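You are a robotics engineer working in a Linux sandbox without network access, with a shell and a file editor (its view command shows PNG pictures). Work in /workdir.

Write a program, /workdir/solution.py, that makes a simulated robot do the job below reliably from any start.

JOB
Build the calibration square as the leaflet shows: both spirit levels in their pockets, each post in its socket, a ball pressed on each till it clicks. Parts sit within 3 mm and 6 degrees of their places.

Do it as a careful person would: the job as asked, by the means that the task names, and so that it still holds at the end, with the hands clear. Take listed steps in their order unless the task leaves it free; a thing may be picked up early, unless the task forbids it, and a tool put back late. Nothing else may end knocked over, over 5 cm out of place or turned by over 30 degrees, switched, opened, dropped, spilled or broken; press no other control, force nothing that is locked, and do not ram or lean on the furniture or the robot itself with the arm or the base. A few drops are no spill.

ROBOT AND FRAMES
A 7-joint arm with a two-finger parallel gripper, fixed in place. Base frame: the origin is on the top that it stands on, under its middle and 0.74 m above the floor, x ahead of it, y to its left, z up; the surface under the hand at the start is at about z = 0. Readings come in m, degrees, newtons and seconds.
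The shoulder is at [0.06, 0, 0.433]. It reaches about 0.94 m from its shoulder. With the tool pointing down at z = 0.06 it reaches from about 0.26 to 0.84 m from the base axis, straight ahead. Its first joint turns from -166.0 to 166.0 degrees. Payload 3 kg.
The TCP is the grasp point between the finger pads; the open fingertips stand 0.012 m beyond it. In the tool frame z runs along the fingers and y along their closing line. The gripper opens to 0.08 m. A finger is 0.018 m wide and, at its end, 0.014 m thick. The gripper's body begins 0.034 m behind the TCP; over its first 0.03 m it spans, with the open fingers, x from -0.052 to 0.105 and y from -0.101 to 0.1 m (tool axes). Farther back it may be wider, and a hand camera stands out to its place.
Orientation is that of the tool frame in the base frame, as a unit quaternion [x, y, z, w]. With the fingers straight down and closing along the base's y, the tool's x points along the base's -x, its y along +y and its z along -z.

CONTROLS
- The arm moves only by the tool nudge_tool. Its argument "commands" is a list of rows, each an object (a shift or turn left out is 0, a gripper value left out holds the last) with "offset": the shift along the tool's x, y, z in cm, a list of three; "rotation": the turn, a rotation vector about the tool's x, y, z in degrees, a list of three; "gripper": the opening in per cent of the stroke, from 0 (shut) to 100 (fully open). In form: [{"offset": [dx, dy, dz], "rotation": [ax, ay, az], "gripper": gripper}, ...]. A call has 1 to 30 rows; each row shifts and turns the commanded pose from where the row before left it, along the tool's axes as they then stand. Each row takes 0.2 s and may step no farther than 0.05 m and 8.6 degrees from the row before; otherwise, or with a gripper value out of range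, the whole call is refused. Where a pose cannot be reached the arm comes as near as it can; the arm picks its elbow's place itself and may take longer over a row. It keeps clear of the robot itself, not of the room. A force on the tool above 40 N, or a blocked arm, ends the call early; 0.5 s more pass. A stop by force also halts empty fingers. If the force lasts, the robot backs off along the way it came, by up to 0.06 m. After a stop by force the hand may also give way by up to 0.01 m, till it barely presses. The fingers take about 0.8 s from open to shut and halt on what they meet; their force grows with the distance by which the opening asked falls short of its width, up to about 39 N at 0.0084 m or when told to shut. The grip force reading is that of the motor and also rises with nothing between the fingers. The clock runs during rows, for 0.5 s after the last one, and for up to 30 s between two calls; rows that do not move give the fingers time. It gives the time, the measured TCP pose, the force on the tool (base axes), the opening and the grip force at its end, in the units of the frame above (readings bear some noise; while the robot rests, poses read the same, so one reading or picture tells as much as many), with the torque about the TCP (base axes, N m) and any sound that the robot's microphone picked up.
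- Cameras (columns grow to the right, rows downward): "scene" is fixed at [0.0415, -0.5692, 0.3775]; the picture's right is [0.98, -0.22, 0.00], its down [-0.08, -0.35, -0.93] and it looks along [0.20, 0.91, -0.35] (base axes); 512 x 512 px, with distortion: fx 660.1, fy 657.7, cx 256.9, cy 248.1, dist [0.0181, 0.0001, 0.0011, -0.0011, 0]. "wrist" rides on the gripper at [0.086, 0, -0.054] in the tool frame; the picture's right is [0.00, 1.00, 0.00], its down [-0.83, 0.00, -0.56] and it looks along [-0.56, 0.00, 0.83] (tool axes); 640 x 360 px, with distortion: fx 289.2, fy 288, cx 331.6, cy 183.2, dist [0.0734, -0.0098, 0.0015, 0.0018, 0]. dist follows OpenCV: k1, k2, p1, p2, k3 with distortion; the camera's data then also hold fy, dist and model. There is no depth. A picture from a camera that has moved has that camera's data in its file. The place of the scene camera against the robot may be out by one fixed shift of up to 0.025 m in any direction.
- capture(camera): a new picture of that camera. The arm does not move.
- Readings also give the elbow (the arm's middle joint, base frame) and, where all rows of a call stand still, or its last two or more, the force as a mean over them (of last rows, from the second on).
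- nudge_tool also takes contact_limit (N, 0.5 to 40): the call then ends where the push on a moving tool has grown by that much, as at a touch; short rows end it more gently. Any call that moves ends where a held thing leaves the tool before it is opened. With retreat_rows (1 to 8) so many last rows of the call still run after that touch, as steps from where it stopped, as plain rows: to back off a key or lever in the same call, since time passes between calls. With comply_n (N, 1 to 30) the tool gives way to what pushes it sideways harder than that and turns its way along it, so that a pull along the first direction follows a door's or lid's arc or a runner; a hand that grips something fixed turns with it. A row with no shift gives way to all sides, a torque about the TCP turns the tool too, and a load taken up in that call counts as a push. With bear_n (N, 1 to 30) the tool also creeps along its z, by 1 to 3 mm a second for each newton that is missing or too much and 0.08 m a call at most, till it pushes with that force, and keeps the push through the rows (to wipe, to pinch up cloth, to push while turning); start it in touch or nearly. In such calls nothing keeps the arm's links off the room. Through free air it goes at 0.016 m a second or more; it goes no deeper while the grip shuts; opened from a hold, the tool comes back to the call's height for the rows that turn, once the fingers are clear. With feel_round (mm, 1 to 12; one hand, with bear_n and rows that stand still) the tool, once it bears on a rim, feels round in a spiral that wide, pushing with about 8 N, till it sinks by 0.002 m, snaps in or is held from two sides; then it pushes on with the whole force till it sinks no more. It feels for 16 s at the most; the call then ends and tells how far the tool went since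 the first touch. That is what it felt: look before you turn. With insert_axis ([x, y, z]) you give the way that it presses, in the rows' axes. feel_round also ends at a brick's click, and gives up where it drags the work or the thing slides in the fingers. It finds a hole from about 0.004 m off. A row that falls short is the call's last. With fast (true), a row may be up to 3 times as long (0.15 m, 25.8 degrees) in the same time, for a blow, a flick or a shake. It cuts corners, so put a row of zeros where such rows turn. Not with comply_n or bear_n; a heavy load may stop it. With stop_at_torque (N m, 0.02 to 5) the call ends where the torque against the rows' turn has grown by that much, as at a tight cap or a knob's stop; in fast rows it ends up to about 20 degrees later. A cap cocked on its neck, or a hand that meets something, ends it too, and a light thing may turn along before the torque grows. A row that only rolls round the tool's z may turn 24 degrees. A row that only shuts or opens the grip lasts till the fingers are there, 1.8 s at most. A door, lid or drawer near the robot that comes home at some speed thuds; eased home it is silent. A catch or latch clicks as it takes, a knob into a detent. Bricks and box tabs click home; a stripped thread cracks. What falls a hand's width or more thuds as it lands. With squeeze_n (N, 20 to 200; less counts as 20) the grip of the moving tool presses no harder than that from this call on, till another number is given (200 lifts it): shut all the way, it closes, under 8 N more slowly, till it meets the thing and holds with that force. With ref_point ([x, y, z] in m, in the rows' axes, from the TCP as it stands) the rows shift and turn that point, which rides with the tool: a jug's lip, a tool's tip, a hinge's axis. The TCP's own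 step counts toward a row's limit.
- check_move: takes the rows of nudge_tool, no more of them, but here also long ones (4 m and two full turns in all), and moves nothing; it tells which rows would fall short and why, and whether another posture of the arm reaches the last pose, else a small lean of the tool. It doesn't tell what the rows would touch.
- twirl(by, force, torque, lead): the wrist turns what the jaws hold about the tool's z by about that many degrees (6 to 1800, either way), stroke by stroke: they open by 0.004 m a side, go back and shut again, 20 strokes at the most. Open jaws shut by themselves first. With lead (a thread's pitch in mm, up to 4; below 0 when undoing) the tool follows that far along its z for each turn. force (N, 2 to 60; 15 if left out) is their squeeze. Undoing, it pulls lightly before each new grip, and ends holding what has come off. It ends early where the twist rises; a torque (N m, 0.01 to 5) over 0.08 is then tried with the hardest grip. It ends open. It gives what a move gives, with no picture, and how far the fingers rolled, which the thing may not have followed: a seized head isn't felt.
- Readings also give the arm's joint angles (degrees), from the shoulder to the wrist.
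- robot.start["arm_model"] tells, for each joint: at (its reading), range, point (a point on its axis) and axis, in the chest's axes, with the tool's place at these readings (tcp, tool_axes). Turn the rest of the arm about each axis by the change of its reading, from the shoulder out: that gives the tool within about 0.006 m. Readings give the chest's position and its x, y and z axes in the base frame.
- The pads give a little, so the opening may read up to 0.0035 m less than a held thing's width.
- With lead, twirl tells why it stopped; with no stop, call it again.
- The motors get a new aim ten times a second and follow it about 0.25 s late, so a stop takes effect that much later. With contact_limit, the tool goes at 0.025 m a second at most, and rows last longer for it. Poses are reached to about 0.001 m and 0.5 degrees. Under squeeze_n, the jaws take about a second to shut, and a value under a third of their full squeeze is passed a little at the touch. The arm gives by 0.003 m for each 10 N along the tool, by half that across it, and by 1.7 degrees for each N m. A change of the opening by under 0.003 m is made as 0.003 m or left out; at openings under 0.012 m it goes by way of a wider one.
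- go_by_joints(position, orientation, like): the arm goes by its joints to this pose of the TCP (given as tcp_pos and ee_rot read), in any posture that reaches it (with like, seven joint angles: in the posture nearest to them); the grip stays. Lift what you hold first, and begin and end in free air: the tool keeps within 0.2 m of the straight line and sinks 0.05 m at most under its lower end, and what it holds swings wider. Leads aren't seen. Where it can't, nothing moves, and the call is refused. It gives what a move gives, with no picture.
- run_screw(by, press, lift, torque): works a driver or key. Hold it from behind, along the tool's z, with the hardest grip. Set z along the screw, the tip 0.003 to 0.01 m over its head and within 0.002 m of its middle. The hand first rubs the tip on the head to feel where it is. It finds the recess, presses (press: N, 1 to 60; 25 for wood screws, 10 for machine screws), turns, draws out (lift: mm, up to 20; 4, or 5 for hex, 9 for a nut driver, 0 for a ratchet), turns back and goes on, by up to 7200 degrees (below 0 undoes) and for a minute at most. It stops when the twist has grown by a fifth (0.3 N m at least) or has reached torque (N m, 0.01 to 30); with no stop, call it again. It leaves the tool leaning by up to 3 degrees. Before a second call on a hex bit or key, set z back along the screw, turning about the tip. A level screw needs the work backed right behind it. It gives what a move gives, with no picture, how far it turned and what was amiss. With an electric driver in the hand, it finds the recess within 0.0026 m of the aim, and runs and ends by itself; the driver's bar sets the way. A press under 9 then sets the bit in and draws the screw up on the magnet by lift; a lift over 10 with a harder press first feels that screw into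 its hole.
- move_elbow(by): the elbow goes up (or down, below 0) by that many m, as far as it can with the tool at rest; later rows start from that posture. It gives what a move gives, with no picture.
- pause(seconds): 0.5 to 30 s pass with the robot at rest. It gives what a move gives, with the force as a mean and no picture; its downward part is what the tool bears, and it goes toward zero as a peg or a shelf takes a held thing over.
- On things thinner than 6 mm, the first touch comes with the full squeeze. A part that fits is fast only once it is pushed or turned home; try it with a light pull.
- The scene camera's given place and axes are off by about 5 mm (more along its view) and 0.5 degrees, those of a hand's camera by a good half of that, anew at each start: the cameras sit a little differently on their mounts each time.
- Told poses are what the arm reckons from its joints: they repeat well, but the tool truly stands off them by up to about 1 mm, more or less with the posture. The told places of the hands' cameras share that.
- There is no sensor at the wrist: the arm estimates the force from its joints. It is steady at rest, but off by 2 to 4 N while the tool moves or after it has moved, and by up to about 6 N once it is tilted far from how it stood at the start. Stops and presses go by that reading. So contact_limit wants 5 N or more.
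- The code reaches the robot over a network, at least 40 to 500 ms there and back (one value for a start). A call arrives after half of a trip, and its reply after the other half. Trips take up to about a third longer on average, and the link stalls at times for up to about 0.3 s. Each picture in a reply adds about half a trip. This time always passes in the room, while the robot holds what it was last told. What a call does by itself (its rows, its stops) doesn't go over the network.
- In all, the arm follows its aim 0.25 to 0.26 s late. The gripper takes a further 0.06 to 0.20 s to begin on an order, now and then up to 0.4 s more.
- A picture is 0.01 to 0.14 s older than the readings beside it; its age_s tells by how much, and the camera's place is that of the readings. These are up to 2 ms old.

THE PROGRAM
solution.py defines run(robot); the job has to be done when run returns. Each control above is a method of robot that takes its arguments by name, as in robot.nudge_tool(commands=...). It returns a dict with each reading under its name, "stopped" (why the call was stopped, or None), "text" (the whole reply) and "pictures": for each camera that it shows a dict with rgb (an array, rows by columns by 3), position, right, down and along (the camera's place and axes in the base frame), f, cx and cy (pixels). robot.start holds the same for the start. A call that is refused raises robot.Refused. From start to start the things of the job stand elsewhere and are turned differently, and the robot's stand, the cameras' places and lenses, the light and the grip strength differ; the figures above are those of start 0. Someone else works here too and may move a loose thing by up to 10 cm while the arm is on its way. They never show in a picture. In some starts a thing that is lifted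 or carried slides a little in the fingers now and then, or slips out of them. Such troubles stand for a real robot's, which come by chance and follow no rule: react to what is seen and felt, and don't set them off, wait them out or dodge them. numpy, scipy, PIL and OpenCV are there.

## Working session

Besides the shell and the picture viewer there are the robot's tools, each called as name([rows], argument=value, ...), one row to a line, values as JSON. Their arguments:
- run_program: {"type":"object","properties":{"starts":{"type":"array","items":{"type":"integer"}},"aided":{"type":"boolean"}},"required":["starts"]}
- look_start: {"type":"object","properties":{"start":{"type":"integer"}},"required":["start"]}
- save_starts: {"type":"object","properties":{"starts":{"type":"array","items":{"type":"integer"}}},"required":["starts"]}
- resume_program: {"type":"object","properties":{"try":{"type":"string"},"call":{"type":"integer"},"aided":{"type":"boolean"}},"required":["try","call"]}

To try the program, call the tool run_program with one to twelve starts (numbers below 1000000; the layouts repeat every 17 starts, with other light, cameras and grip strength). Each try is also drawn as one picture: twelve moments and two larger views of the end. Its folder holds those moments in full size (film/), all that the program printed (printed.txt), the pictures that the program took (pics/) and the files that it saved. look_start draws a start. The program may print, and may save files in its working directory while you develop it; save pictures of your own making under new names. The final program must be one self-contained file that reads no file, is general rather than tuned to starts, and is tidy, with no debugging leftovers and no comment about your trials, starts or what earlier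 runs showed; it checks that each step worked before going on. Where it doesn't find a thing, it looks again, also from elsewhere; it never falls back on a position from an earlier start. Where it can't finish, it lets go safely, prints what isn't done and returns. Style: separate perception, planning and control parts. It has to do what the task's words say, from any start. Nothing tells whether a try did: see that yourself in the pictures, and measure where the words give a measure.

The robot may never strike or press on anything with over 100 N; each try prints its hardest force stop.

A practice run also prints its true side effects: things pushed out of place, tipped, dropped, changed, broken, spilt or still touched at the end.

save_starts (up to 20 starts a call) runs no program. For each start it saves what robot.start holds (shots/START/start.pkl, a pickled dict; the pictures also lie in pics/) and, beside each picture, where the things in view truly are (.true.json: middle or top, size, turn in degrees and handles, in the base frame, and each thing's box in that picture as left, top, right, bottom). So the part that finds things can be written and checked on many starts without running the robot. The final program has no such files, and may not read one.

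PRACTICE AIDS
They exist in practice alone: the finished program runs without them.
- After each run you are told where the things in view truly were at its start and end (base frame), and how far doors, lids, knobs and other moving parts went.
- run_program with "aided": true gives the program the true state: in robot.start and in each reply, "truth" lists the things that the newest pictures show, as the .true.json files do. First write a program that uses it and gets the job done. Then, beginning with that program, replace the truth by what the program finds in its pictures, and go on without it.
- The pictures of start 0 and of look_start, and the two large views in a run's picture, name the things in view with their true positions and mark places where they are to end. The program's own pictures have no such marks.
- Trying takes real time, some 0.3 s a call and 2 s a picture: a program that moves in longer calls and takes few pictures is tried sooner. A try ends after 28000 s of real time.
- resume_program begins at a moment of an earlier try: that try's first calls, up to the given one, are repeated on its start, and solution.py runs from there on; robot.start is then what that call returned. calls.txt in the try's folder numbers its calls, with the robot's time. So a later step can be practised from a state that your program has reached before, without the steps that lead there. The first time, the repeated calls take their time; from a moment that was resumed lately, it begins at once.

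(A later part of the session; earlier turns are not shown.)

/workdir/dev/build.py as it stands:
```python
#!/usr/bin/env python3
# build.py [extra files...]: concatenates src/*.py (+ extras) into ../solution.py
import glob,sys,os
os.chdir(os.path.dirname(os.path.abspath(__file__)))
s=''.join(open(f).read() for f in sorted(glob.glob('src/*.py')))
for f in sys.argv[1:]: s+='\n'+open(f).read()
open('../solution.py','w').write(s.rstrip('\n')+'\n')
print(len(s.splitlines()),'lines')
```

```bash
cd /workdir/dev; cat src/44_grasping.py; cat logwrap.py; cat chk.py
```

```text
# ----- How to take a part and put it down -----

TILTS = np.radians([0, 8, -8, 15, -15, 20, -20, 25, -25, 30, -30, 36, 42, 47])
STEEPEST_PUT = np.radians(68)
MISFITS = {"level": [(skew, 0) for skew in np.radians([0, -14, 14, -26, 26])],
           "post": [(skew, 0) for skew in np.radians([0, -15, 15, -30, 30, -45, 45, -61, 61])],
           "ball": [(0, aside) for aside in (0, -0.012, 0.012, -0.024, 0.024)]}
TIP_ROOMS = {"level": (0.002, 0.0052, 0.0085), "post": (0.002,), "ball": (0.002,)}
JAW_ROOM, TIGHT_JAW_ROOM = 0.004, 0.002
ENTRY_ROOM = 0.008
HOVER = 0.11
LEVEL_DROP, HIGHEST_DROP = 0.0025, 0.012
BATCHES = (0, 0.5, 1.2, 2.5, 4, 99)
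AWKWARD = 7.5

# A tool pose at which the fingers shut on a part or let it go, the part's pose between them, and how far they open.
Grasp = namedtuple("Grasp", "tool seat opening doubt")


@dataclass
class Approach:
    """The tool's way to a grasp: from its hover, down along `rise`, and last straight down by `lift`."""
    cost: float
    tool: np.ndarray
    opening: float
    hold: Hold
    lift: float
    rise: np.ndarray
    joints: np.ndarray
    place: Place = None

    def stop(self, share):
        """The tool's pose on that way: 0 is just clear of the grasp, 1 is the hover."""
        return shifted(self.tool, self.lift * UP + share * self.rise)


def fingertip_depth(tilt):
    """How far the fingers reach below the TCP."""
    return FINGERTIP * np.cos(tilt) + 0.009 * abs(np.sin(tilt))


def grip_lines(part):
    """Where a part can be gripped: a point, the heading of the closing line, and how much less sure that is than the best."""
    T, all_round = part.pose, np.radians(np.arange(0, 180, 15))
    headings = np.arctan2(T[1, :3], T[0, :3])

    def sidelong(point, heading, doubt):
        return [(point + aside * flat_pose(0, 0, 0, heading)[:3, 1], heading, doubt + 2.5 * bool(aside)) for aside in (0, -0.0045, 0.0045)]

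    if part.kind == "ball":
        return sum((sidelong(T[:3, 3], headings[2] + turn, 2 * abs(np.cos(turn) * np.sin(lean_of(T)))) for turn in all_round), [])
    if part.kind == "level":
        lines = [(apply(T, x * EX), headings[k], (x / 0.013) ** 2) for k in (1, 2) if abs(T[2, k]) < 0.45 for x in (0, -0.007, 0.007, -0.013, 0.013)]
        return lines + (sidelong(T[:3, 3], headings[0], 1.0) if abs(T[2, 0]) < 0.45 else [])
    length = POST_LENGTH[part.colour]
    near_top = [(length - 0.014, 0.0), (length - 0.006, 0.3), (length, 1.0)]
    if abs(T[2, 2]) > 0.99:
        return [(apply(T, z * UP), heading, doubt) for heading in all_round for z, doubt in near_top]
    lines = [(apply(T, z * UP), headings[2] + np.pi / 2, doubt) for z, doubt in near_top + [(z, 1.0) for z in np.arange(0, length - 0.02, 0.012)]]
    return lines + (sidelong(apply(T, (length + PIN - SPIGOT) / 2 * UP), headings[2], 3.0) if abs(T[2, 2]) < 0.1 else [])


def grasps(part):
    """The ways to grip a part with the fingertips just off what it lies on. A part on the table may be gripped askew or off centre; it slides into line."""
    floor = part.bottom_at(part.pose)
    lying = floor < BALL_BOARD_TOP / 2 and (part.kind == "ball" or abs(part.pose[2, 0 if part.kind == "level" else 2]) < 0.1)
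    options = product(grip_lines(part), (-1, 1), TILTS, MISFITS[part.kind] if lying else [(0, 0)], TIP_ROOMS[part.kind])
    for (point, heading, doubt), side, tilt, (skew, aside), keep in options:
        tool = tool_pose(point, heading + skew + side * np.pi / 2, tilt) @ pose(aside * EY)
        above = max(0.0, floor + keep + fingertip_depth(tilt) - point[2])
        tool = shifted(tool, above * UP - min(above, 0.006) * tool[:3, 2] * (1, 1, 0))
        seat = pose(point + aside * tool[:3, 1], skew * UP) @ shifted(part.pose, -point)
        width = Hold(part, inverse(tool) @ seat).width / np.cos(skew) + 0.022 * abs(np.tan(skew)) + 2 * abs(aside)
        if width + 2 * JAW_ROOM < STROKE:
            yield Grasp(tool, seat, width + 2 * JAW_ROOM, doubt + 6 * abs(skew) + 3 * (keep > 0.006) + 5 * bool(aside))
            if not skew:
                yield Grasp(tool, seat, width + 2 * TIGHT_JAW_ROOM, doubt + 1.5 + 3 * (keep > 0.006) + 5 * bool(aside))


def slant_cost(tools):
    """Grows as the fingers leave the vertical, the more so with the camera low or with one finger low."""
    ahead, aside = np.arcsin(np.clip(tools[..., 2, 0], -1, 1)), np.arcsin(np.clip(tools[..., 2, 1], -1, 1))
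    return (ahead / np.radians(np.where(ahead > 0, 34, 25))) ** 2 + (aside / np.radians(15)) ** 2


def crowding(boxes, paths, solids, least, enough):
    """A cost for each path of poses that grows as the boxes on it near a solid; without end under `least`."""
    moving = boxes.at(paths.reshape(-1, 4, 4))
    gaps = np.array([lowest(moving) * enough / 0.002] + [clearance(moving, solid) for solid in solids])
    gaps = gaps.reshape(len(gaps), *paths.shape[:2]).min(2)
    too_near = (gaps < least).any(0) | (lowest(moving).reshape(paths.shape[:2]).min(1) < least)
    return np.where(too_near, np.inf, (np.maximum(0, 1 - gaps / enough) ** 2).sum(0))


def postures_along(paths):
    """The joints at some poses of each path, as the arm takes them on its way back from the last; and whether it reaches them all."""
    postures, reached = [], True
    for mark in np.unique([0, paths.shape[1] * 2 // 3, paths.shape[1] - 1])[::-1]:
        joints, there = solve_joints(paths[:, mark], postures[-1] if postures else None)
        reached = reached & there & (np.abs(joints - (postures or [joints])[-1]).max(1) < 0.7)
        postures.append(joints)
    return np.stack(postures, axis=1), reached


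def rate_paths(world, part, tools, seats, shifts, opening):
    """The cost of carrying each tool pose, and the part at its seat there, through its shifts; and the joints at the last."""
    solids = [STAND, world.wall] + [thing.body.at(thing.pose) for thing in world.things if thing.pose is not None and thing is not part]
    paths, carried = (shifted(np.repeat(poses[:, None], shifts.shape[1], 1), shifts) for poses in (tools, seats))
    joints, reached = postures_along(paths)
    costs = np.where(reached, posture_cost(joints).max(1), np.inf)

    def arm_crowding(k):
        gaps = arm_clearance(joints[k].reshape(-1, 7), world.solids(part)).reshape(k.sum(), -1).min(1)
        return np.where(gaps < 0.012, np.inf, 5 * (1 - gaps / ROOMY) ** 2)

    checks = [lambda k: 2.0 * crowding(PALM, paths[k], solids, 0.003, 0.025),
              lambda k: 1.5 * crowding(finger_boxes(opening), paths[k], solids, 0.0005, 0.008), arm_crowding]
    if shifts.shape[1] > 3:
        checks.append(lambda k: crowding(part.body, carried[k, 3:], solids, 0.0, 0.008))
    for check in checks:
        free = np.isfinite(costs)
        if free.any():
            costs[free] += check(free)
    return costs, joints[:, 0]


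def approaches(world, part, options, lift, avoided):
    """The free ways to these grasps, the cheapest first: back along the fingers, straight up, or up toward mid reach."""
    tools, seats, openings, doubts = map(np.array, zip(*options))
    costs = doubts + slant_cost(tools)
    costs += occluders(world, part).hide(apply(seats[0], part.body.poses[0, :3, 3]), (tools @ CAMERA_IN_TOOL)[:, :3, 3] + 0.03 * UP)
    for failed, blame in avoided:
        unlike = np.linalg.norm((tools - failed)[:, :3] * (1, 1, 1, 12), axis=(1, 2))
        costs += np.where(unlike < 0.2, blame, min(blame, 2.0) * (unlike < 0.5))
    chances = 0 if part.kind == "ball" and lean_of(seats[0]) > np.radians(45) else Hold.chances
    out = (tools[:, :3, 3] - SHOULDER) * (1, 1, 0)
    rises = (-tools[:, :3, 2], np.tile(UP, (len(tools), 1)), unit(UP + 0.6 * unit(0.5 * unit(out) - out)))
    shares, ways = np.array([0, 0, 0, 0.15, 0.3, 0.5, 0.75, 1])[:, None], []
    for opening in np.unique(openings.round(3)):
        k = np.flatnonzero(openings.round(3) == opening)
        k = k[np.isfinite(rate_paths(world, part, tools[k], seats[k], np.zeros((len(k), 1, 3)), opening)[0])]
        for extra, rise in zip((0.0, 0.2, 0.4), rises) if len(k) else ():
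            shifts = np.array([0, 0.5, 1, 1, 1, 1, 1, 1])[:, None] * lift * UP + shares * HOVER * rise[k, None]
            path_costs, joints = rate_paths(world, part, tools[k], seats[k], shifts, opening)
            ways += [Approach(costs[i] + cost + extra, tools[i], opening, Hold(part, inverse(tools[i]) @ seats[i], chances), lift, HOVER * rise[i], posture)
                     for i, cost, posture in zip(k, path_costs, joints) if np.isfinite(costs[i] + cost)]
    return sorted(ways, key=lambda way: way.cost)


def lowered(world, way, hand):
    """The way with its hover no higher than the hand needs to get free, so that a part that slips does not fall far."""
    shares = np.array([0.35, 0.55, 0.75])
    hovers = np.array([way.stop(share) for share in shares])
    joints, reached = solve_joints(hovers, way.joints)
    gaps = np.min([clearance(hand.at(shifted(hovers, rise * UP)), obstacles(world) + STAND) for rise in (0, 0.04, 0.08)], axis=0)
    roomy = np.flatnonzero(reached & (gaps > 0.012))
    return replace(way, rise=shares[roomy[0]] * way.rise, joints=joints[roomy[0]]) if len(roomy) else way


def ways_to_take(world, part, avoided):
    """Yields ever less likely ways to take a part, in batches, each with the least that the batch can cost."""
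    options = list(grasps(part))
    if options:
        tools, seats, _, doubts = map(np.array, zip(*options))
        least, gaps = doubts + slant_cost(tools), clearance(part.body.at(np.array([part.pose, *seats])), STAND + world.solids(part))
        least[(clearance(PALM.at(tools), part.body.at(part.pose)) < 0.004) | (gaps[1:] < min(gaps[0], 0.002) - 0.0005)] = np.inf
        in_hole = part.kind == "post" and lean_of(part.pose) < np.radians(20)
        lift = ENTRY_ROOM + (SPIGOT if in_hole else PIN if part.pose[2, 3] > BAR_TOP + 0.006 else 0)
        for low, high in zip(BATCHES, BATCHES[1:]):
            batch = [grasp for grasp, cost in zip(options, least) if low <= cost < high]
            yield approaches(world, part, batch, lift, avoided) if batch else []


def righting_costs(world, part, seats):
    """For each pose of a toppled part, how hard it is to grip it at the slants from which it can be set upright."""
    costs, shifts = [], np.tile(np.outer((0, HOVER / 2, HOVER), UP), (len(seats), 1, 1))
    tops = [apply(seat, POST_LENGTH.get(part.colour, 0) * UP) * (1, 1, 0) + 1.5 * FINGERTIP * UP for seat in seats]
    for turn, tilt in ((np.pi, TILTS.max()), (0, TILTS.min())):
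        tools = np.array([tool_pose(top, np.arctan2(seat[1, 2], seat[0, 2]) + turn, tilt) for top, seat in zip(tops, seats)])
        costs.append(np.minimum(rate_paths(world, part, tools, np.array(seats), shifts, STROKE / 2)[0], 6.0))
    return np.mean(costs, axis=0)


def way_to_put(world, hold, place, avoided, limit=np.inf):
    """The cheapest way to bring a held part into a place, if there is one that costs less than `limit`."""
    pocket = hold.part.kind == "level" and place.holder is not None
    seat = shifted(place.pose, pocket * LEVEL_DROP * UP)
    seats = [displaced(seat, np.append(np.zeros(3), yaw * UP)) for yaw in np.radians(np.arange(0, 360, 180 if pocket else 15))]
    tool = seat @ inverse(hold.offset)
    if (place.parts and hold.chances <= 0) or -tool[2, 2] < np.cos(STEEPEST_PUT) or slant_cost(tool) >= limit:
        return None
    doubts = righting_costs(world, hold.part, seats) if lean_of(seat) > np.radians(45) else np.zeros(len(seats))
    options = [Grasp(seat @ inverse(hold.offset), seat, hold.width + 2 * TIGHT_JAW_ROOM + 0.003, doubt) for seat, doubt in zip(seats, doubts)]
    ways = approaches(world, hold.part, options, ENTRY_ROOM + place.depth, avoided)
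    return replace(ways[0], place=place) if ways and ways[0].cost < limit else None


def free_spots(world, count=3):
    """Roomy places among the things on the table, at a good reach."""
    known = np.array([thing.middle[:2] for thing in world.things if thing.pose is not None] + [(0, 0)], np.float32)
    points = ground_grid(world.frame.pose[:3, 3], 0.5, 0.02, 0.0).reshape(-1, 3)
    points = points[[cv2.pointPolygonTest(cv2.convexHull(known), tuple(point[:2]), False) > 0 for point in points]]
    merit = (np.minimum(world.solids().distance(points), 0.09) + 0.5 * np.minimum(world.tall_solids().distance(points + 0.1 * UP), 0.2)
             - 0.2 * np.abs(np.linalg.norm((points - SHOULDER)[:, :2], axis=1) - 0.55))
    spots = []
    while len(points) and len(spots) < count:
        spots.append(points[merit.argmax()])
        apart = np.linalg.norm(points - spots[-1], axis=1) > 0.08
        points, merit = points[apart], merit[apart]
    return spots


def settling(part, T):
    """The lean at which a part comes to rest when it is let go on the table in the pose T, and how far it turns on the way."""
    lean = lean_of(T)
    if part.kind == "level":
        return np.round(lean / (np.pi / 2)) * np.pi / 2, np.arccos(min(1.0, np.abs(T[2, 1:3]).max()))
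    rest = np.pi / 2 if part.kind == "post" else 0.0 if lean < np.radians(20) else max(lean, np.radians(80))
    return rest, abs(rest - lean)


def stopovers(world, hold, spots):
    """Places where a held part can be set down to be gripped anew, each with the cost of what is then left to do."""
    part, options = hold.part, []
    if part.kind == "post" and world.post_board.pose is not None:
        holes = [Place("a hole of the board", [], world.post_board, pose((x, 0, POST_BOARD_TOP)), SPIGOT) for x in BOARD_STATIONS]
        options += [(0.0, hole) for hole in holes if world.solids(world.post_board, part).distance(hole.pose[None, :3, 3])[0] > 0.01]
    for tilt in TILTS:
        T = tool_pose((0, 0, 0), 0, tilt) @ hold.offset
        drop = max(0.0, fingertip_depth(tilt) + part.bottom_at(T) + 0.001)
        T = shifted(T, (0.001 + drop - part.bottom_at(T)) * UP - T[:3, 3] * (1, 1, 0))
        rest, topple = settling(part, T)
        if drop < HIGHEST_DROP and (part.kind == "ball" or topple < np.radians(25)):
            left_to_do = 20 * rest + 10 * topple + (drop / 0.004) ** 2
            options += [(left_to_do, Place("a free spot on the table", [], None, shifted(T, spot), 0.0)) for spot in spots]
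    return sorted(options, key=lambda option: option[0])


def way_to_stopover(world, hold, spots, avoided, limit=np.inf):
    """The cheapest way to set a held part down, if there is one that costs less than `limit`."""
    best = None
    for left_to_do, place in stopovers(world, hold, spots):
        way = way_to_put(world, hold, place, avoided, limit - left_to_do)
        if way is not None:
            best = replace(way, cost=way.cost + left_to_do)
            limit = best.cost
    return best


def plan_pick(world, place, avoided):
    """The way to take a part that brings it to the place at the least cost; to a stopover if none leads there with ease."""
    loose = [part for part in place.parts if part.pose is not None and part.place is None]
    best, least, distinct = None, np.inf, {}

    def weigh(ways, onward):
        nonlocal best, least
        for way in ways:
            put = onward(way.hold, least - way.cost) if way.cost < least else None
            if put is not None:
                best, least = way, way.cost + put.cost

    for bound, batches in zip(BATCHES[1:], zip_longest(*(ways_to_take(world, part, avoided) for part in loose), fillvalue=[])):
        fresh = {}
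        for way in sorted(sum(batches, []), key=lambda way: way.cost):
            key = tuple(np.round(np.append(way.hold.offset[:3, 3] / 0.001, way.hold.offset[:3, 2] / 0.04)))
            if key not in distinct or way.cost < distinct[key].cost:
                distinct[key] = fresh[key] = way
        weigh(fresh.values(), lambda hold, limit: way_to_put(world, hold, place, avoided, limit))
        if least < bound + 1:
            break
    if best is None or best.cost > AWKWARD:
        spots, least = free_spots(world), np.inf
        easier = [way for way in distinct.values() if best is None or way.cost < best.cost - AWKWARD / 1.5]
        hopeful = sorted(easier, key=lambda way: way.cost + min((left for left, _ in stopovers(world, way.hold, spots)), default=np.inf))
        weigh(hopeful, lambda hold, limit: way_to_stopover(world, hold, spots, avoided, limit - 1))
    return best


import pickle, time, traceback
class Logged:
    def __init__(s,r): s._r=r; s.start=r.start; s.Refused=r.Refused; s.log=[('start',{},r.start)]
    def __getattr__(s,n):
        f=getattr(s._r,n)
        def call(**k):
            try: r=f(**k)
            except s.Refused as e:
                s.log.append((n,k,{'refused':str(e)})); raise
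            s.log.append((n,k,r))
            if len(s.log)>MAXCALLS: raise RuntimeError('too many calls')
            return r
        return call
MAXCALLS=1100
TRACE=[]
def tr(*a): TRACE.append('%4d '%(len(LOG.log)-1)+' '.join(map(str,a)))
def mm(v): return np.round(np.asarray(v)*1e3,1)
def dg(v): return np.round(np.degrees(v),1)
def spy(owner,name,after):
    f=owner[name] if isinstance(owner,dict) else getattr(owner,name)
    def g(*a,**k):
        t=time.process_time()
        try: r=f(*a,**k)
        except Setback as e: tr(name,'SETBACK',e); raise
        o=after(r,*a,**k)
        if o: tr(name,o,'' if time.process_time()-t<2 else '(%.0fs)'%(time.process_time()-t))
        return r
    if isinstance(owner,dict): owner[name]=g
    else: setattr(owner,name,g)
def dway(w): return 'None' if w is None else '%s c%.1f at %s yaw %d tilt %d open %d rise %d -> %s'%(w.hold.part.name,w.cost,w.tool[:3,3].round(3),dg(yaw_of(w.tool)),dg(np.arcsin(w.tool[2,0])),w.opening*1e3,dg(np.arccos(min(1,w.rise[2]/HOVER))),w.place and w.place.name)
G=globals()
spy(G,'track',lambda r,w,t,v:'%s n%d sup %.2f seen %.2f d %s turn %s'%(t.name,len(v),r.support,r.seen,mm((r.pose-t.pose)[:3,3]),dg(turn_between(t.pose,r.pose))))
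spy(G,'fit_hold',lambda r,v,h:'sup %.2f seen %.2f d %s turn %s'%(r.support,r.seen,mm((r.pose-h.offset)[:3,3]),dg(h.offset[:3,:3]@turn_between(h.offset,r.pose))))
spy(G,'update_world',lambda r,w,v,**k:'%d views missing %s'%(len(v),[t.name for t in w.missing]))
spy(G,'is_gone',lambda r,w,t,v:r and t.name)
spy(Thing,'forget',lambda r,s:s.name)
spy(Arm,'feel_round',lambda r,s:str(s.reply['stopped'])[:90])
spy(G,'plan_pick',lambda r,*a:dway(r))
spy(Hand,'take',lambda r,s,w:'done width %.1f'%(s.arm.opening*1e3))
spy(Hand,'put',lambda r,s,w:'done '+dway(w))
spy(Hand,'_insert',lambda r,s,p,pl:'off %s F %s'%(mm((s.arm.tool-s.way.tool)[:3,3]),s.arm.force))
_run=run
def run(robot):
    global LOG
    L=LOG=Logged(robot); t=time.time()
    try: _run(L)
    except Exception: print(traceback.format_exc()[-900:])
    finally:
        for n,k,r in L.log:
            for p in r.get('pictures',{}).values(): p['rgb']=cv2.imencode('.png',p['rgb'])[1]
        pickle.dump(L.log,open('log.pkl','wb')); open('trace.txt','w').write('\n'.join(TRACE)+'\n')
        print('real %.0f s cpu %.0f s calls %d'%(time.time()-t,time.process_time(),len(L.log)))
# chk.py prefix: setbacks, leaning and force stops of the runs
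import pickle,sys,glob,re,numpy as np
for f in sorted(glob.glob('/workdir/runs/%s*/log.pkl'%sys.argv[1])):
    L=pickle.load(open(f,'rb'))
    x=[(i,l[:60]) for i,(n,k,r) in enumerate(L) for l in r.get('text','').splitlines() if 'leant' in l or 'blocked' in l or 'out of reach' in l and n!='check_move' or 'thud' in l]
    F=max(np.linalg.norm(r['ft_force']) for n,k,r in L if 'ft_force' in r)
    print(f[14:-8],len(L),'F %.0f'%F,x[:6])
```

```bash
cd /workdir/dev; python build.py logwrap.py; python -c "import ast;ast.parse(open('/workdir/solution.py').read())"; df -h /workdir | tail -1
```

```text
2324 lines
/dev/vda        252G   11G   72G  13% /
```

run_program(starts=[200,201,202,203,204,205,206,207,208,209,210,211])

```text
start 200: the program ran to its end; ended at 506 s after 355 calls; force stops 0; side effects: none; picture: runs/029_start200/film.png
truly, at the start (base frame, m): calibration frame middle [0.104, 0.514, 0.016], turned 25.0 degrees; spirit level middle [0.375, 0.501, 0.008], turned 127.0 degrees; spirit level middle [0.352, 0.163, 0.008], turned -52.0 degrees; red post middle [0.223, 0.739, 0.032], turned -50.0 degrees; yellow post middle [0.16, 0.816, 0.052], turned -50.0 degrees; green post middle [0.255, 0.701, 0.042], turned -50.0 degrees; blue post middle [0.191, 0.778, 0.062], turned -50.0 degrees; marker ball middle [0.346, 0.196, 0.01], turned 114.0 degrees; marker ball middle [0.203, 0.244, 0.01], turned -40.0 degrees; marker ball middle [0.211, 0.102, 0.01], turned -180.0 degrees; marker ball middle [0.398, 0.173, 0.01], turned 152.0 degrees; ball board middle [0.3, 0.24, 0.009], turned -90.0 degrees; leaflet middle [0.558, 0.507, 0.133], turned -91.0 degrees
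truly, at the end (base frame, m): calibration frame middle [0.104, 0.514, 0.016], turned 25.0 degrees; spirit level middle [0.004, 0.467, 0.026], turned 115.0 degrees; spirit level middle [0.176, 0.474, 0.026], turned 25.0 degrees; red post middle [0.033, 0.406, 0.044], turned 122.0 degrees; yellow post middle [0.119, 0.447, 0.064], turned 110.0 degrees; green post middle [0.232, 0.5, 0.054], turned -44.0 degrees; blue post middle [-0.024, 0.528, 0.074], turned 157.0 degrees; marker ball middle [0.232, 0.5, 0.092], turned 154.0 degrees; marker ball middle [0.119, 0.447, 0.112], turned -91.0 degrees; marker ball middle [-0.024, 0.528, 0.132], turned -95.0 degrees; marker ball middle [0.033, 0.406, 0.072], turned -153.0 degrees; leaflet middle [0.558, 0.507, 0.133], turned -91.0 degrees; post board middle [0.208, 0.758, 0.01], turned -51.0 degrees; ball board middle [0.3, 0.24, 0.009], turned -90.0 degrees
real 594 s cpu 58 s calls 356

start 201: the program ran to its end; ended at 574 s after 378 calls; force stops 0; side effects: none; picture: runs/029_start201/film.png
truly, at the start (base frame, m): calibration frame middle [0.396, 0.281, 0.016], turned 8.0 degrees; spirit level middle [0.737, 0.454, 0.008], turned 139.0 degrees; spirit level middle [0.588, 0.452, 0.008], turned -136.0 degrees; red post middle [0.136, 0.327, 0.032], turned -11.0 degrees; yellow post middle [0.038, 0.346, 0.052], turned -11.0 degrees; green post middle [0.186, 0.318, 0.042], turned -11.0 degrees; blue post middle [0.087, 0.337, 0.062], turned -11.0 degrees; marker ball middle [0.683, 0.345, 0.01], turned 74.0 degrees; marker ball middle [0.617, 0.443, 0.01], turned 159.0 degrees; marker ball middle [0.738, 0.224, 0.01], turned 117.0 degrees; marker ball middle [0.679, 0.134, 0.01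], turned -115.0 degrees; ball board middle [0.66, 0.3, 0.009], turned 0.0 degrees
truly, at the end (base frame, m): calibration frame middle [0.396, 0.281, 0.016], turned 8.0 degrees; spirit level middle [0.287, 0.267, 0.026], turned -83.0 degrees; spirit level middle [0.452, 0.22, 0.026], turned -173.0 degrees; red post middle [0.296, 0.199, 0.044], turned -1.0 degrees; yellow post middle [0.39, 0.212, 0.064], turned 12.0 degrees; green post middle [0.514, 0.228, 0.054], turned -78.0 degrees; blue post middle [0.278, 0.333, 0.074], turned 101.0 degrees; marker ball middle [0.39, 0.212, 0.112], turned -24.0 degrees; marker ball middle [0.278, 0.333, 0.132], turned -44.0 degrees; marker ball middle [0.296, 0.199, 0.072], turned 110.0 degrees; marker ball middle [0.514, 0.228, 0.092], turned -156.0 degrees; ball board middle [0.66, 0.3, 0.009], turned 0.0 degrees
real 653 s cpu 56 s calls 379

start 202: the program ran to its end; ended at 837 s after 522 calls; force stops 0; side effects: none; picture: runs/029_start202/film.png
truly, at the start (base frame, m): calibration frame middle [0.199, -0.317, 0.016], turned -74.0 degrees; spirit level middle [0.105, -0.763, 0.008], turned -136.0 degrees; spirit level middle [0.063, -0.583, 0.008], turned 38.0 degrees; red post middle [0.302, -0.072, 0.032], turned -59.0 degrees; yellow post middle [0.251, 0.014, 0.052], turned -59.0 degrees; green post middle [0.328, -0.114, 0.042], turned -59.0 degrees; blue post middle [0.276, -0.029, 0.062], turned -59.0 degrees; marker ball middle [0.227, -0.521, 0.01], turned -130.0 degrees; marker ball middle [0.276, -0.778, 0.01], turned 34.0 degrees; marker ball middle [0.36, -0.484, 0.01], turned -83.0 degrees; marker ball middle [0.216, -0.647, 0.01], turned 83.0 degrees; leaflet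 middle [0.52, -0.285, 0.133], turned -100.0 degrees; post board middle [0.289, -0.05, 0.01], turned -59.0 degrees; ball board middle [0.3, -0.61, 0.009], turned -90.0 degrees
truly, at the end (base frame, m): calibration frame middle [0.199, -0.317, 0.016], turned -74.0 degrees; spirit level middle [0.169, -0.211, 0.026], turned 16.0 degrees; spirit level middle [0.147, -0.381, 0.026], turned 106.0 degrees; red post middle [0.104, -0.23, 0.044], turned -133.0 degrees; yellow post middle [0.13, -0.321, 0.064], turned 163.0 degrees; green post middle [0.164, -0.442, 0.054], turned -118.0 degrees; blue post middle [0.234, -0.193, 0.074], turned -88.0 degrees; marker ball middle [0.234, -0.193, 0.132], turned 127.0 degrees; marker ball middle [0.13, -0.321, 0.112], turned -129.0 degrees; marker ball middle [0.164, -0.442, 0.092], turned -21.0 degrees; marker ball middle [0.104, -0.23, 0.072], turned 114.0 degrees; ball board middle [0.3, -0.61, 0.009], turned -90.0 degrees
At the ball on the red post: the ball slipped out of the fingers.
At the ball on the yellow post: the ball is turned otherwise than it seemed.
At the ball on the yellow post: the ball is turned otherwise than it seemed.
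At the ball on the blue post: the ball is turned otherwise than it seemed.
At the ball on the blue post: the ball is no longer where it was.
real 911 s cpu 166 s calls 523

start 203: the program ran to its end; ended at 662 s after 377 calls; force stops 0; side effects: none; picture: runs/029_start203/film.png
truly, at the start (base frame, m): calibration frame middle [0.439, 0.048, 0.016], turned -111.0 degrees; spirit level middle [0.638, -0.003, 0.008], turned 26.0 degrees; spirit level middle [0.826, 0.009, 0.008], turned -49.0 degrees; red post middle [0.269, 0.315, 0.032], turned -2.0 degrees; yellow post middle [0.169, 0.318, 0.052], turned -2.0 degrees; green post middle [0.319, 0.313, 0.042], turned -2.0 degrees; blue post middle [0.219, 0.317, 0.062], turned -2.0 degrees; marker ball middle [0.749, 0.213, 0.022], turned -14.0 degrees; marker ball middle [0.835, 0.316, 0.01], turned 72.0 degrees; marker ball middle [0.427, 0.327, 0.01], turned -177.0 degrees; marker ball middle [0.651, 0.333, 0.01], turned 67.0 degrees; ball board middle [0.705, 0.209, 0.009], turned -7.0 degrees; post board middle [0.244, 0.316, 0.01], turned -2.0 degrees; leaflet middle [0.445, 0.492, 0.133], turned 7.0 degrees
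truly, at the end (base frame, m): calibration frame middle [0.439, 0.048, 0.016], turned -111.0 degrees; spirit level middle [0.359, 0.028, 0.026], turned 69.0 degrees; spirit level middle [0.479, 0.151, 0.026], turned 159.0 degrees; red post middle [0.415, 0.175, 0.044], turned 81.0 degrees; yellow post middle [0.381, 0.087, 0.064], turned -18.0 degrees; green post middle [0.337, -0.03, 0.054], turned -51.0 degrees; blue post middle [0.541, 0.127, 0.074], turned -54.0 degrees; marker ball middle [0.381, 0.087, 0.112], turned -65.0 degrees; marker ball middle [0.541, 0.127, 0.132], turned -129.0 degrees; marker ball middle [0.337, -0.03, 0.092], turned -139.0 degrees; marker ball middle [0.415, 0.175, 0.072], turned 60.0 degrees; post board middle [0.244, 0.315, 0.01], turned -2.0 degrees; leaflet middle [0.445, 0.492, 0.133], turned 7.0 degrees; ball board middle [0.705, 0.209, 0.009], turned -7.0 degrees
real 736 s cpu 71 s calls 378

start 204: the program ran to its end; ended at 532 s after 383 calls; force stops 0; side effects: none; picture: runs/029_start204/film.png
truly, at the start (base frame, m): calibration frame middle [0.214, 0.32, 0.016], turned -150.0 degrees; spirit level middle [0.158, 0.09, 0.008], turned 156.0 degrees; spirit level middle [0.228, 0.13, 0.008], turned 123.0 degrees; red post middle [0.282, 0.583, 0.032], turned -110.0 degrees; yellow post middle [0.316, 0.677, 0.052], turned -110.0 degrees; green post middle [0.265, 0.536, 0.042], turned -110.0 degrees; blue post middle [0.299, 0.63, 0.062], turned -110.0 degrees; marker ball middle [0.344, -0.079, 0.01], turned 83.0 degrees; marker ball middle [0.27, -0.127, 0.01], turned -97.0 degrees; marker ball middle [0.207, -0.027, 0.01], turned -175.0 degrees; marker ball middle [0.374, 0.046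, 0.01], turned 158.0 degrees; post board middle [0.291, 0.606, 0.01], turned -110.0 degrees
truly, at the end (base frame, m): calibration frame middle [0.214, 0.32, 0.016], turned -150.0 degrees; spirit level middle [0.31, 0.374, 0.026], turned -60.0 degrees; spirit level middle [0.139, 0.355, 0.026], turned -150.0 degrees; red post middle [0.276, 0.434, 0.044], turned 99.0 degrees; yellow post middle [0.193, 0.386, 0.064], turned -111.0 degrees; green post middle [0.085, 0.324, 0.054], turned -94.0 degrees; blue post middle [0.343, 0.317, 0.074], turned 86.0 degrees; marker ball middle [0.085, 0.324, 0.092], turned -142.0 degrees; marker ball middle [0.193, 0.386, 0.112], turned -37.0 degrees; marker ball middle [0.343, 0.317, 0.132], turned -115.0 degrees; marker ball middle [0.276, 0.434, 0.072], turned 39.0 degrees; post board middle [0.291, 0.606, 0.01], turned -110.0 degrees; leaflet middle [0.535, 0.384, 0.133], turned -87.0 degrees; ball board middle [0.3, 0.04, 0.009], turned -90.0 degrees
At the level in the short arm: the arm cannot go down here.
At the level in the short arm: the arm cannot go down here.
At the level in the short arm: the arm cannot go down here.
real 625 s cpu 68 s calls 384

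start 205: the program ran to its end; ended at 458 s after 346 calls; force stops 0; side effects: none; picture: runs/029_start205/film.png
truly, at the start (base frame, m): calibration frame middle [0.414, 0.106, 0.016], turned -104.0 degrees; spirit level middle [0.377, 0.28, 0.008], turned -3.0 degrees; spirit level middle [0.617, 0.376, 0.008], turned -102.0 degrees; red post middle [0.314, 0.332, 0.032], turned 2.0 degrees; yellow post middle [0.214, 0.329, 0.052], turned 2.0 degrees; green post middle [0.364, 0.334, 0.042], turned 2.0 degrees; blue post middle [0.264, 0.331, 0.062], turned 2.0 degrees; marker ball middle [0.766, 0.309, 0.022], turned -54.0 degrees; marker ball middle [0.799, 0.18, 0.01], turned 27.0 degrees; marker ball middle [0.542, 0.325, 0.01], turned 81.0 degrees; marker ball middle [0.618, 0.134, 0.01], turned -172.0 degrees
truly, at the end (base frame, m): calibration frame middle [0.414, 0.106, 0.016], turned -104.0 degrees; spirit level middle [0.44, 0.213, 0.026], turned -13.0 degrees; spirit level middle [0.337, 0.075, 0.026], turned -104.0 degrees; red post middle [0.374, 0.229, 0.044], turned 78.0 degrees; yellow post middle [0.352, 0.137, 0.064], turned 5.0 degrees; green post middle [0.322, 0.015, 0.054], turned -11.0 degrees; blue post middle [0.505, 0.197, 0.074], turned -28.0 degrees; marker ball middle [0.505, 0.197, 0.132], turned 97.0 degrees; marker ball middle [0.374, 0.229, 0.072], turned -91.0 degrees; marker ball middle [0.352, 0.137, 0.112], turned 38.0 degrees; marker ball middle [0.322, 0.015, 0.092], turned 160.0 degrees; post board middle [0.289, 0.332, 0.01], turned 2.0 degrees
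real 557 s cpu 63 s calls 347

start 206: the program ran to its end; ended at 630 s after 414 calls; force stops 0; side effects: none; picture: runs/029_start206/film.png
truly, at the start (base frame, m): calibration frame middle [0.357, 0.214, 0.016], turned -83.0 degrees; spirit level middle [0.519, 0.185, 0.008], turned 40.0 degrees; spirit level middle [0.672, 0.163, 0.008], turned 91.0 degrees; red post middle [0.136, 0.415, 0.032], turned -35.0 degrees; yellow post middle [0.054, 0.472, 0.052], turned -35.0 degrees; green post middle [0.177, 0.387, 0.042], turned -35.0 degrees; blue post middle [0.095, 0.444, 0.062], turned -35.0 degrees; marker ball middle [0.756, 0.175, 0.01], turned -37.0 degrees; marker ball middle [0.628, 0.118, 0.01], turned 165.0 degrees; marker ball middle [0.54, 0.117, 0.01], turned -43.0 degrees; marker ball middle [0.553, 0.379, 0.01], turned 141.0 degrees; ball board middle [0.66, 0.3, 0.009], turned 0.0 degrees; leaflet middle [0.501, 0.524, 0.133], turned -4.0 degrees
truly, at the end (base frame, m): calibration frame middle [0.357, 0.214, 0.016], turned -83.0 degrees; spirit level middle [0.344, 0.323, 0.026], turned 7.0 degrees; spirit level middle [0.295, 0.159, 0.026], turned 97.0 degrees; red post middle [0.277, 0.315, 0.044], turned 3.0 degrees; yellow post middle [0.288, 0.221, 0.064], turned 49.0 degrees; green post middle [0.303, 0.097, 0.054], turned -74.0 degrees; blue post middle [0.411, 0.331, 0.074], turned 33.0 degrees; marker ball middle [0.288, 0.221, 0.112], turned 155.0 degrees; marker ball middle [0.303, 0.097, 0.092], turned 156.0 degrees; marker ball middle [0.277, 0.315, 0.072], turned 39.0 degrees; marker ball middle [0.411, 0.331, 0.132], turned -137.0 degrees; leaflet middle [0.501, 0.524, 0.133], turned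 -4.0 degrees; post board middle [0.114, 0.43, 0.01], turned -35.0 degrees; ball board middle [0.66, 0.3, 0.009], turned 0.0 degrees
At the green post: the green post slipped out of the fingers.
At the ball on the red post: the ball is no longer where it was.
real 682 s cpu 80 s calls 415

start 207: the program ran to its end; ended at 666 s after 415 calls; force stops 0; side effects: none; picture: runs/029_start207/film.png
truly, at the start (base frame, m): calibration frame middle [0.102, -0.267, 0.016], turned -163.0 degrees; spirit level middle [0.062, -0.704, 0.008], turned -143.0 degrees; spirit level middle [0.159, -0.63, 0.008], turned -110.0 degrees; red post middle [0.287, -0.028, 0.032], turned -122.0 degrees; yellow post middle [0.34, 0.057, 0.052], turned -122.0 degrees; green post middle [0.261, -0.07, 0.042], turned -122.0 degrees; blue post middle [0.314, 0.015, 0.062], turned -122.0 degrees; marker ball middle [0.322, -0.268, 0.01], turned 86.0 degrees; marker ball middle [0.245, -0.645, 0.01], turned -118.0 degrees; marker ball middle [0.251, -0.719, 0.01], turned -177.0 degrees; marker ball middle [0.375, -0.359, 0.01], turned -33.0 degrees; leaflet middle [0.53, -0.289, 0.133], turned -88.0 degrees; ball board middle [0.3, -0.61, 0.009], turned -90.0 degrees; post board middle [0.301, -0.006, 0.01], turned -122.0 degrees
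truly, at the end (base frame, m): calibration frame middle [0.102, -0.267, 0.016], turned -163.0 degrees; spirit level middle [0.036, -0.217, 0.026], turned 18.0 degrees; spirit level middle [0.207, -0.234, 0.026], turned -72.0 degrees; red post middle [0.187, -0.17, 0.044], turned -90.0 degrees; yellow post middle [0.096, -0.198, 0.064], turned 134.0 degrees; green post middle [-0.023, -0.235, 0.054], turned 137.0 degrees; blue post middle [0.227, -0.299, 0.074], turned -180.0 degrees; marker ball middle [0.187, -0.17, 0.072], turned 72.0 degrees; marker ball middle [0.096, -0.198, 0.112], turned -72.0 degrees; marker ball middle [-0.023, -0.235, 0.092], turned -84.0 degrees; marker ball middle [0.227, -0.299, 0.132], turned -85.0 degrees; leaflet middle [0.53, -0.289, 0.133], turned -88.0 degrees; post board middle [0.301, -0.007, 0.01], turned -122.0 degrees; ball board middle [0.3, -0.61, 0.009], turned -90.0 degrees
At the ball on the yellow post: the ball did not go in.
real 751 s cpu 83 s calls 416

start 208: the program ran to its end; ended at 865 s after 533 calls; force stops 0; side effects: none; picture: runs/029_start208/film.png
truly, at the start (base frame, m): calibration frame middle [0.49, 0.286, 0.016], turned -105.0 degrees; spirit level middle [0.04, 0.327, 0.008], turned -44.0 degrees; spirit level middle [0.148, 0.306, 0.008], turned -172.0 degrees; red post middle [0.784, 0.273, 0.032], turned 148.0 degrees; yellow post middle [0.869, 0.22, 0.052], turned 148.0 degrees; green post middle [0.742, 0.299, 0.042], turned 148.0 degrees; blue post middle [0.827, 0.247, 0.062], turned 148.0 degrees; marker ball middle [0.297, 0.331, 0.01], turned 164.0 degrees; marker ball middle [0.283, 0.28, 0.01], turned 74.0 degrees; marker ball middle [0.117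, 0.267, 0.01], turned 34.0 degrees; marker ball middle [0.271, 0.209, 0.01], turned -23.0 degrees; leaflet middle [0.59, -0.053, 0.133], turned 168.0 degrees; ball board middle [0.19, 0.15, 0.009], turned 180.0 degrees
truly, at the end (base frame, m): calibration frame middle [0.49, 0.286, 0.016], turned -105.0 degrees; spirit level middle [0.412, 0.258, 0.026], turned 75.0 degrees; spirit level middle [0.52, 0.392, 0.026], turned -15.0 degrees; red post middle [0.455, 0.41, 0.044], turned 11.0 degrees; yellow post middle [0.429, 0.318, 0.064], turned 10.0 degrees; green post middle [0.396, 0.198, 0.054], turned -18.0 degrees; blue post middle [0.585, 0.374, 0.074], turned -18.0 degrees; marker ball middle [0.455, 0.41, 0.072], turned 16.0 degrees; marker ball middle [0.396, 0.198, 0.092], turned -92.0 degrees; marker ball middle [0.585, 0.374, 0.132], turned -71.0 degrees; marker ball middle [0.429, 0.318, 0.112], turned -123.0 degrees; leaflet middle [0.59, -0.053, 0.133], turned 168.0 degrees; post board middle [0.806, 0.26, 0.01], turned 148.0 degrees
At the yellow post: the yellow post slipped out of the fingers.
At the yellow post: the yellow post does not seem to sit right.
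At the yellow post: the arm stopped on its way: the held thing left the tool; the commanded pose is now the measured one.
Backing off: the yellow post slipped out of the fingers.
At the ball on the red post: the ball is no longer where it was.
real 900 s cpu 97 s calls 534

start 209: the program ran to its end; ended at 724 s after 471 calls; force stops 0; side effects: none; picture: runs/029_start209/film.png
truly, at the start (base frame, m): calibration frame middle [0.532, -0.18, 0.016], turned 98.0 degrees; spirit level middle [0.233, -0.23, 0.008], turned 38.0 degrees; spirit level middle [0.242, -0.117, 0.008], turned -135.0 degrees; red post middle [0.774, -0.187, 0.032], turned -155.0 degrees; yellow post middle [0.865, -0.145, 0.052], turned -155.0 degrees; green post middle [0.729, -0.208, 0.042], turned -155.0 degrees; blue post middle [0.82, -0.166, 0.062], turned -155.0 degrees; marker ball middle [0.103, -0.27, 0.01], turned 119.0 degrees; marker ball middle [0.183, -0.237, 0.01], turned -121.0 degrees; marker ball middle [0.363, -0.375, 0.009], turned -140.0 degrees; marker ball middle [0.133, -0.371, 0.01], turned -12.0 degrees; ball board middle [0.283, -0.324, 0.009], turned -175.0 degrees; leaflet middle [0.52, -0.486, 0.133], turned 179.0 degrees
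truly, at the end (base frame, m): calibration frame middle [0.532, -0.18, 0.016], turned 98.0 degrees; spirit level middle [0.592, -0.124, 0.026], turned -82.0 degrees; spirit level middle [0.546, -0.29, 0.026], turned -172.0 degrees; red post middle [0.614, -0.28, 0.044], turned -57.0 degrees; yellow post middle [0.601, -0.186, 0.064], turned -10.0 degrees; green post middle [0.584, -0.062, 0.054], turned -178.0 degrees; blue post middle [0.48, -0.299, 0.074], turned 2.0 degrees; marker ball middle [0.584, -0.062, 0.092], turned 113.0 degrees; marker ball middle [0.601, -0.186, 0.112], turned -51.0 degrees; marker ball middle [0.48, -0.299, 0.132], turned -171.0 degrees; marker ball middle [0.614, -0.28, 0.072], turned 27.0 degrees; post board middle [0.798, -0.177, 0.01], turned -155.0 degrees
At the level in the short arm: the spirit level is no longer where it was.
real 797 s cpu 88 s calls 472

start 210: the program ran to its end; ended at 733 s after 457 calls; force stops 0; side effects: none; picture: runs/029_start210/film.png
truly, at the start (base frame, m): calibration frame middle [0.501, 0.084, 0.016], turned -133.0 degrees; spirit level middle [0.163, -0.189, 0.008], turned 147.0 degrees; spirit level middle [0.291, 0.004, 0.008], turned -91.0 degrees; red post middle [0.675, 0.308, 0.032], turned -159.0 degrees; yellow post middle [0.768, 0.344, 0.052], turned -159.0 degrees; green post middle [0.628, 0.29, 0.042], turned -159.0 degrees; blue post middle [0.722, 0.326, 0.062], turned -159.0 degrees; marker ball middle [0.242, -0.231, 0.01], turned 24.0 degrees; marker ball middle [0.201, -0.149, 0.01], turned 49.0 degrees; marker ball middle [0.29, 0.05, 0.01], turned -61.0 degrees; marker ball middle [0.388, -0.098, 0.022], turned -158.0 degrees;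 leaflet middle [0.668, -0.059, 0.133], turned -138.0 degrees; ball board middle [0.341, -0.134, 0.009], turned -128.0 degrees
truly, at the end (base frame, m): calibration frame middle [0.501, 0.084, 0.016], turned -133.0 degrees; spirit level middle [0.419, 0.095, 0.026], turned -134.0 degrees; spirit level middle [0.577, 0.164, 0.026], turned -43.0 degrees; red post middle [0.527, 0.21, 0.044], turned 51.0 degrees; yellow post middle [0.462, 0.141, 0.064], turned 7.0 degrees; green post middle [0.377, 0.05, 0.054], turned 171.0 degrees; blue post middle [0.626, 0.118, 0.074], turned -114.0 degrees; marker ball middle [0.527, 0.21, 0.072], turned 161.0 degrees; marker ball middle [0.462, 0.141, 0.112], turned -172.0 degrees; marker ball middle [0.626, 0.118, 0.132], turned -81.0 degrees; marker ball middle [0.377, 0.05, 0.092], turned -97.0 degrees; leaflet middle [0.668, -0.059, 0.133], turned -138.0 degrees; post board middle [0.698, 0.317, 0.01], turned -159.0 degrees
At the blue post: the blue post slipped out of the fingers.
At the ball on the green post: the arm stopped on its way: the held thing left the tool; the commanded pose is now the measured one.
Backing off: the ball slipped out of the fingers.
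real 815 s cpu 90 s calls 458

start 211: the program ran to its end; ended at 517 s after 386 calls; force stops 0; side effects: none; picture: runs/029_start211/film.png
truly, at the start (base frame, m): calibration frame middle [0.533, 0.269, 0.016], turned -38.0 degrees; spirit level middle [0.441, 0.141, 0.008], turned 65.0 degrees; spirit level middle [0.257, -0.151, 0.008], turned 114.0 degrees; red post middle [0.713, 0.384, 0.032], turned -119.0 degrees; yellow post middle [0.762, 0.472, 0.052], turned -119.0 degrees; green post middle [0.689, 0.341, 0.042], turned -119.0 degrees; blue post middle [0.738, 0.428, 0.062], turned -119.0 degrees; marker ball middle [0.429, -0.056, 0.01], turned 114.0 degrees; marker ball middle [0.534, -0.015, 0.01], turned -132.0 degrees; marker ball middle [0.429, 0.082, 0.01], turned -102.0 degrees; marker ball middle [0.342, 0.16, 0.01], turned 38.0 degrees
truly, at the end (base frame, m): calibration frame middle [0.533, 0.269, 0.016], turned -38.0 degrees; spirit level middle [0.53, 0.187, 0.026], turned 143.0 degrees; spirit level middle [0.446, 0.337, 0.026], turned -128.0 degrees; red post middle [0.404, 0.283, 0.044], turned 67.0 degrees; yellow post middle [0.48, 0.225, 0.064], turned 39.0 degrees; green post middle [0.578, 0.149, 0.054], turned -5.0 degrees; blue post middle [0.487, 0.39, 0.074], turned 71.0 degrees; marker ball middle [0.48, 0.225, 0.112], turned 31.0 degrees; marker ball middle [0.578, 0.149, 0.092], turned -139.0 degrees; marker ball middle [0.404, 0.283, 0.072], turned 160.0 degrees; marker ball middle [0.487, 0.39, 0.132], turned -1.0 degrees; ball board middle [0.382, -0.043, 0.009], turned -135.0 degrees
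real 618 s cpu 68 s calls 387
```

```bash
cd /workdir/runs/029_start208; ls; ls film | head -20; cat printed.txt | head
```

```text
calls.txt
film
film.png
log.pkl
pics
printed.txt
solution.py
trace.txt
00_0s.png
01_52s.png
02_79s.png
03_118s.png
04_171s.png
05_212s.png
06_294s.png
07_362s.png
08_503s.png
09_695s.png
10_771s.png
11_865s.png
At the yellow post: the yellow post slipped out of the fingers.
At the yellow post: the yellow post does not seem to sit right.
At the yellow post: the arm stopped on its way: the held thing left the tool; the commanded pose is now the measured one.
Backing off: the yellow post slipped out of the fingers.
At the ball on the red post: the ball is no longer where it was.
real 900 s cpu 97 s calls 534
```

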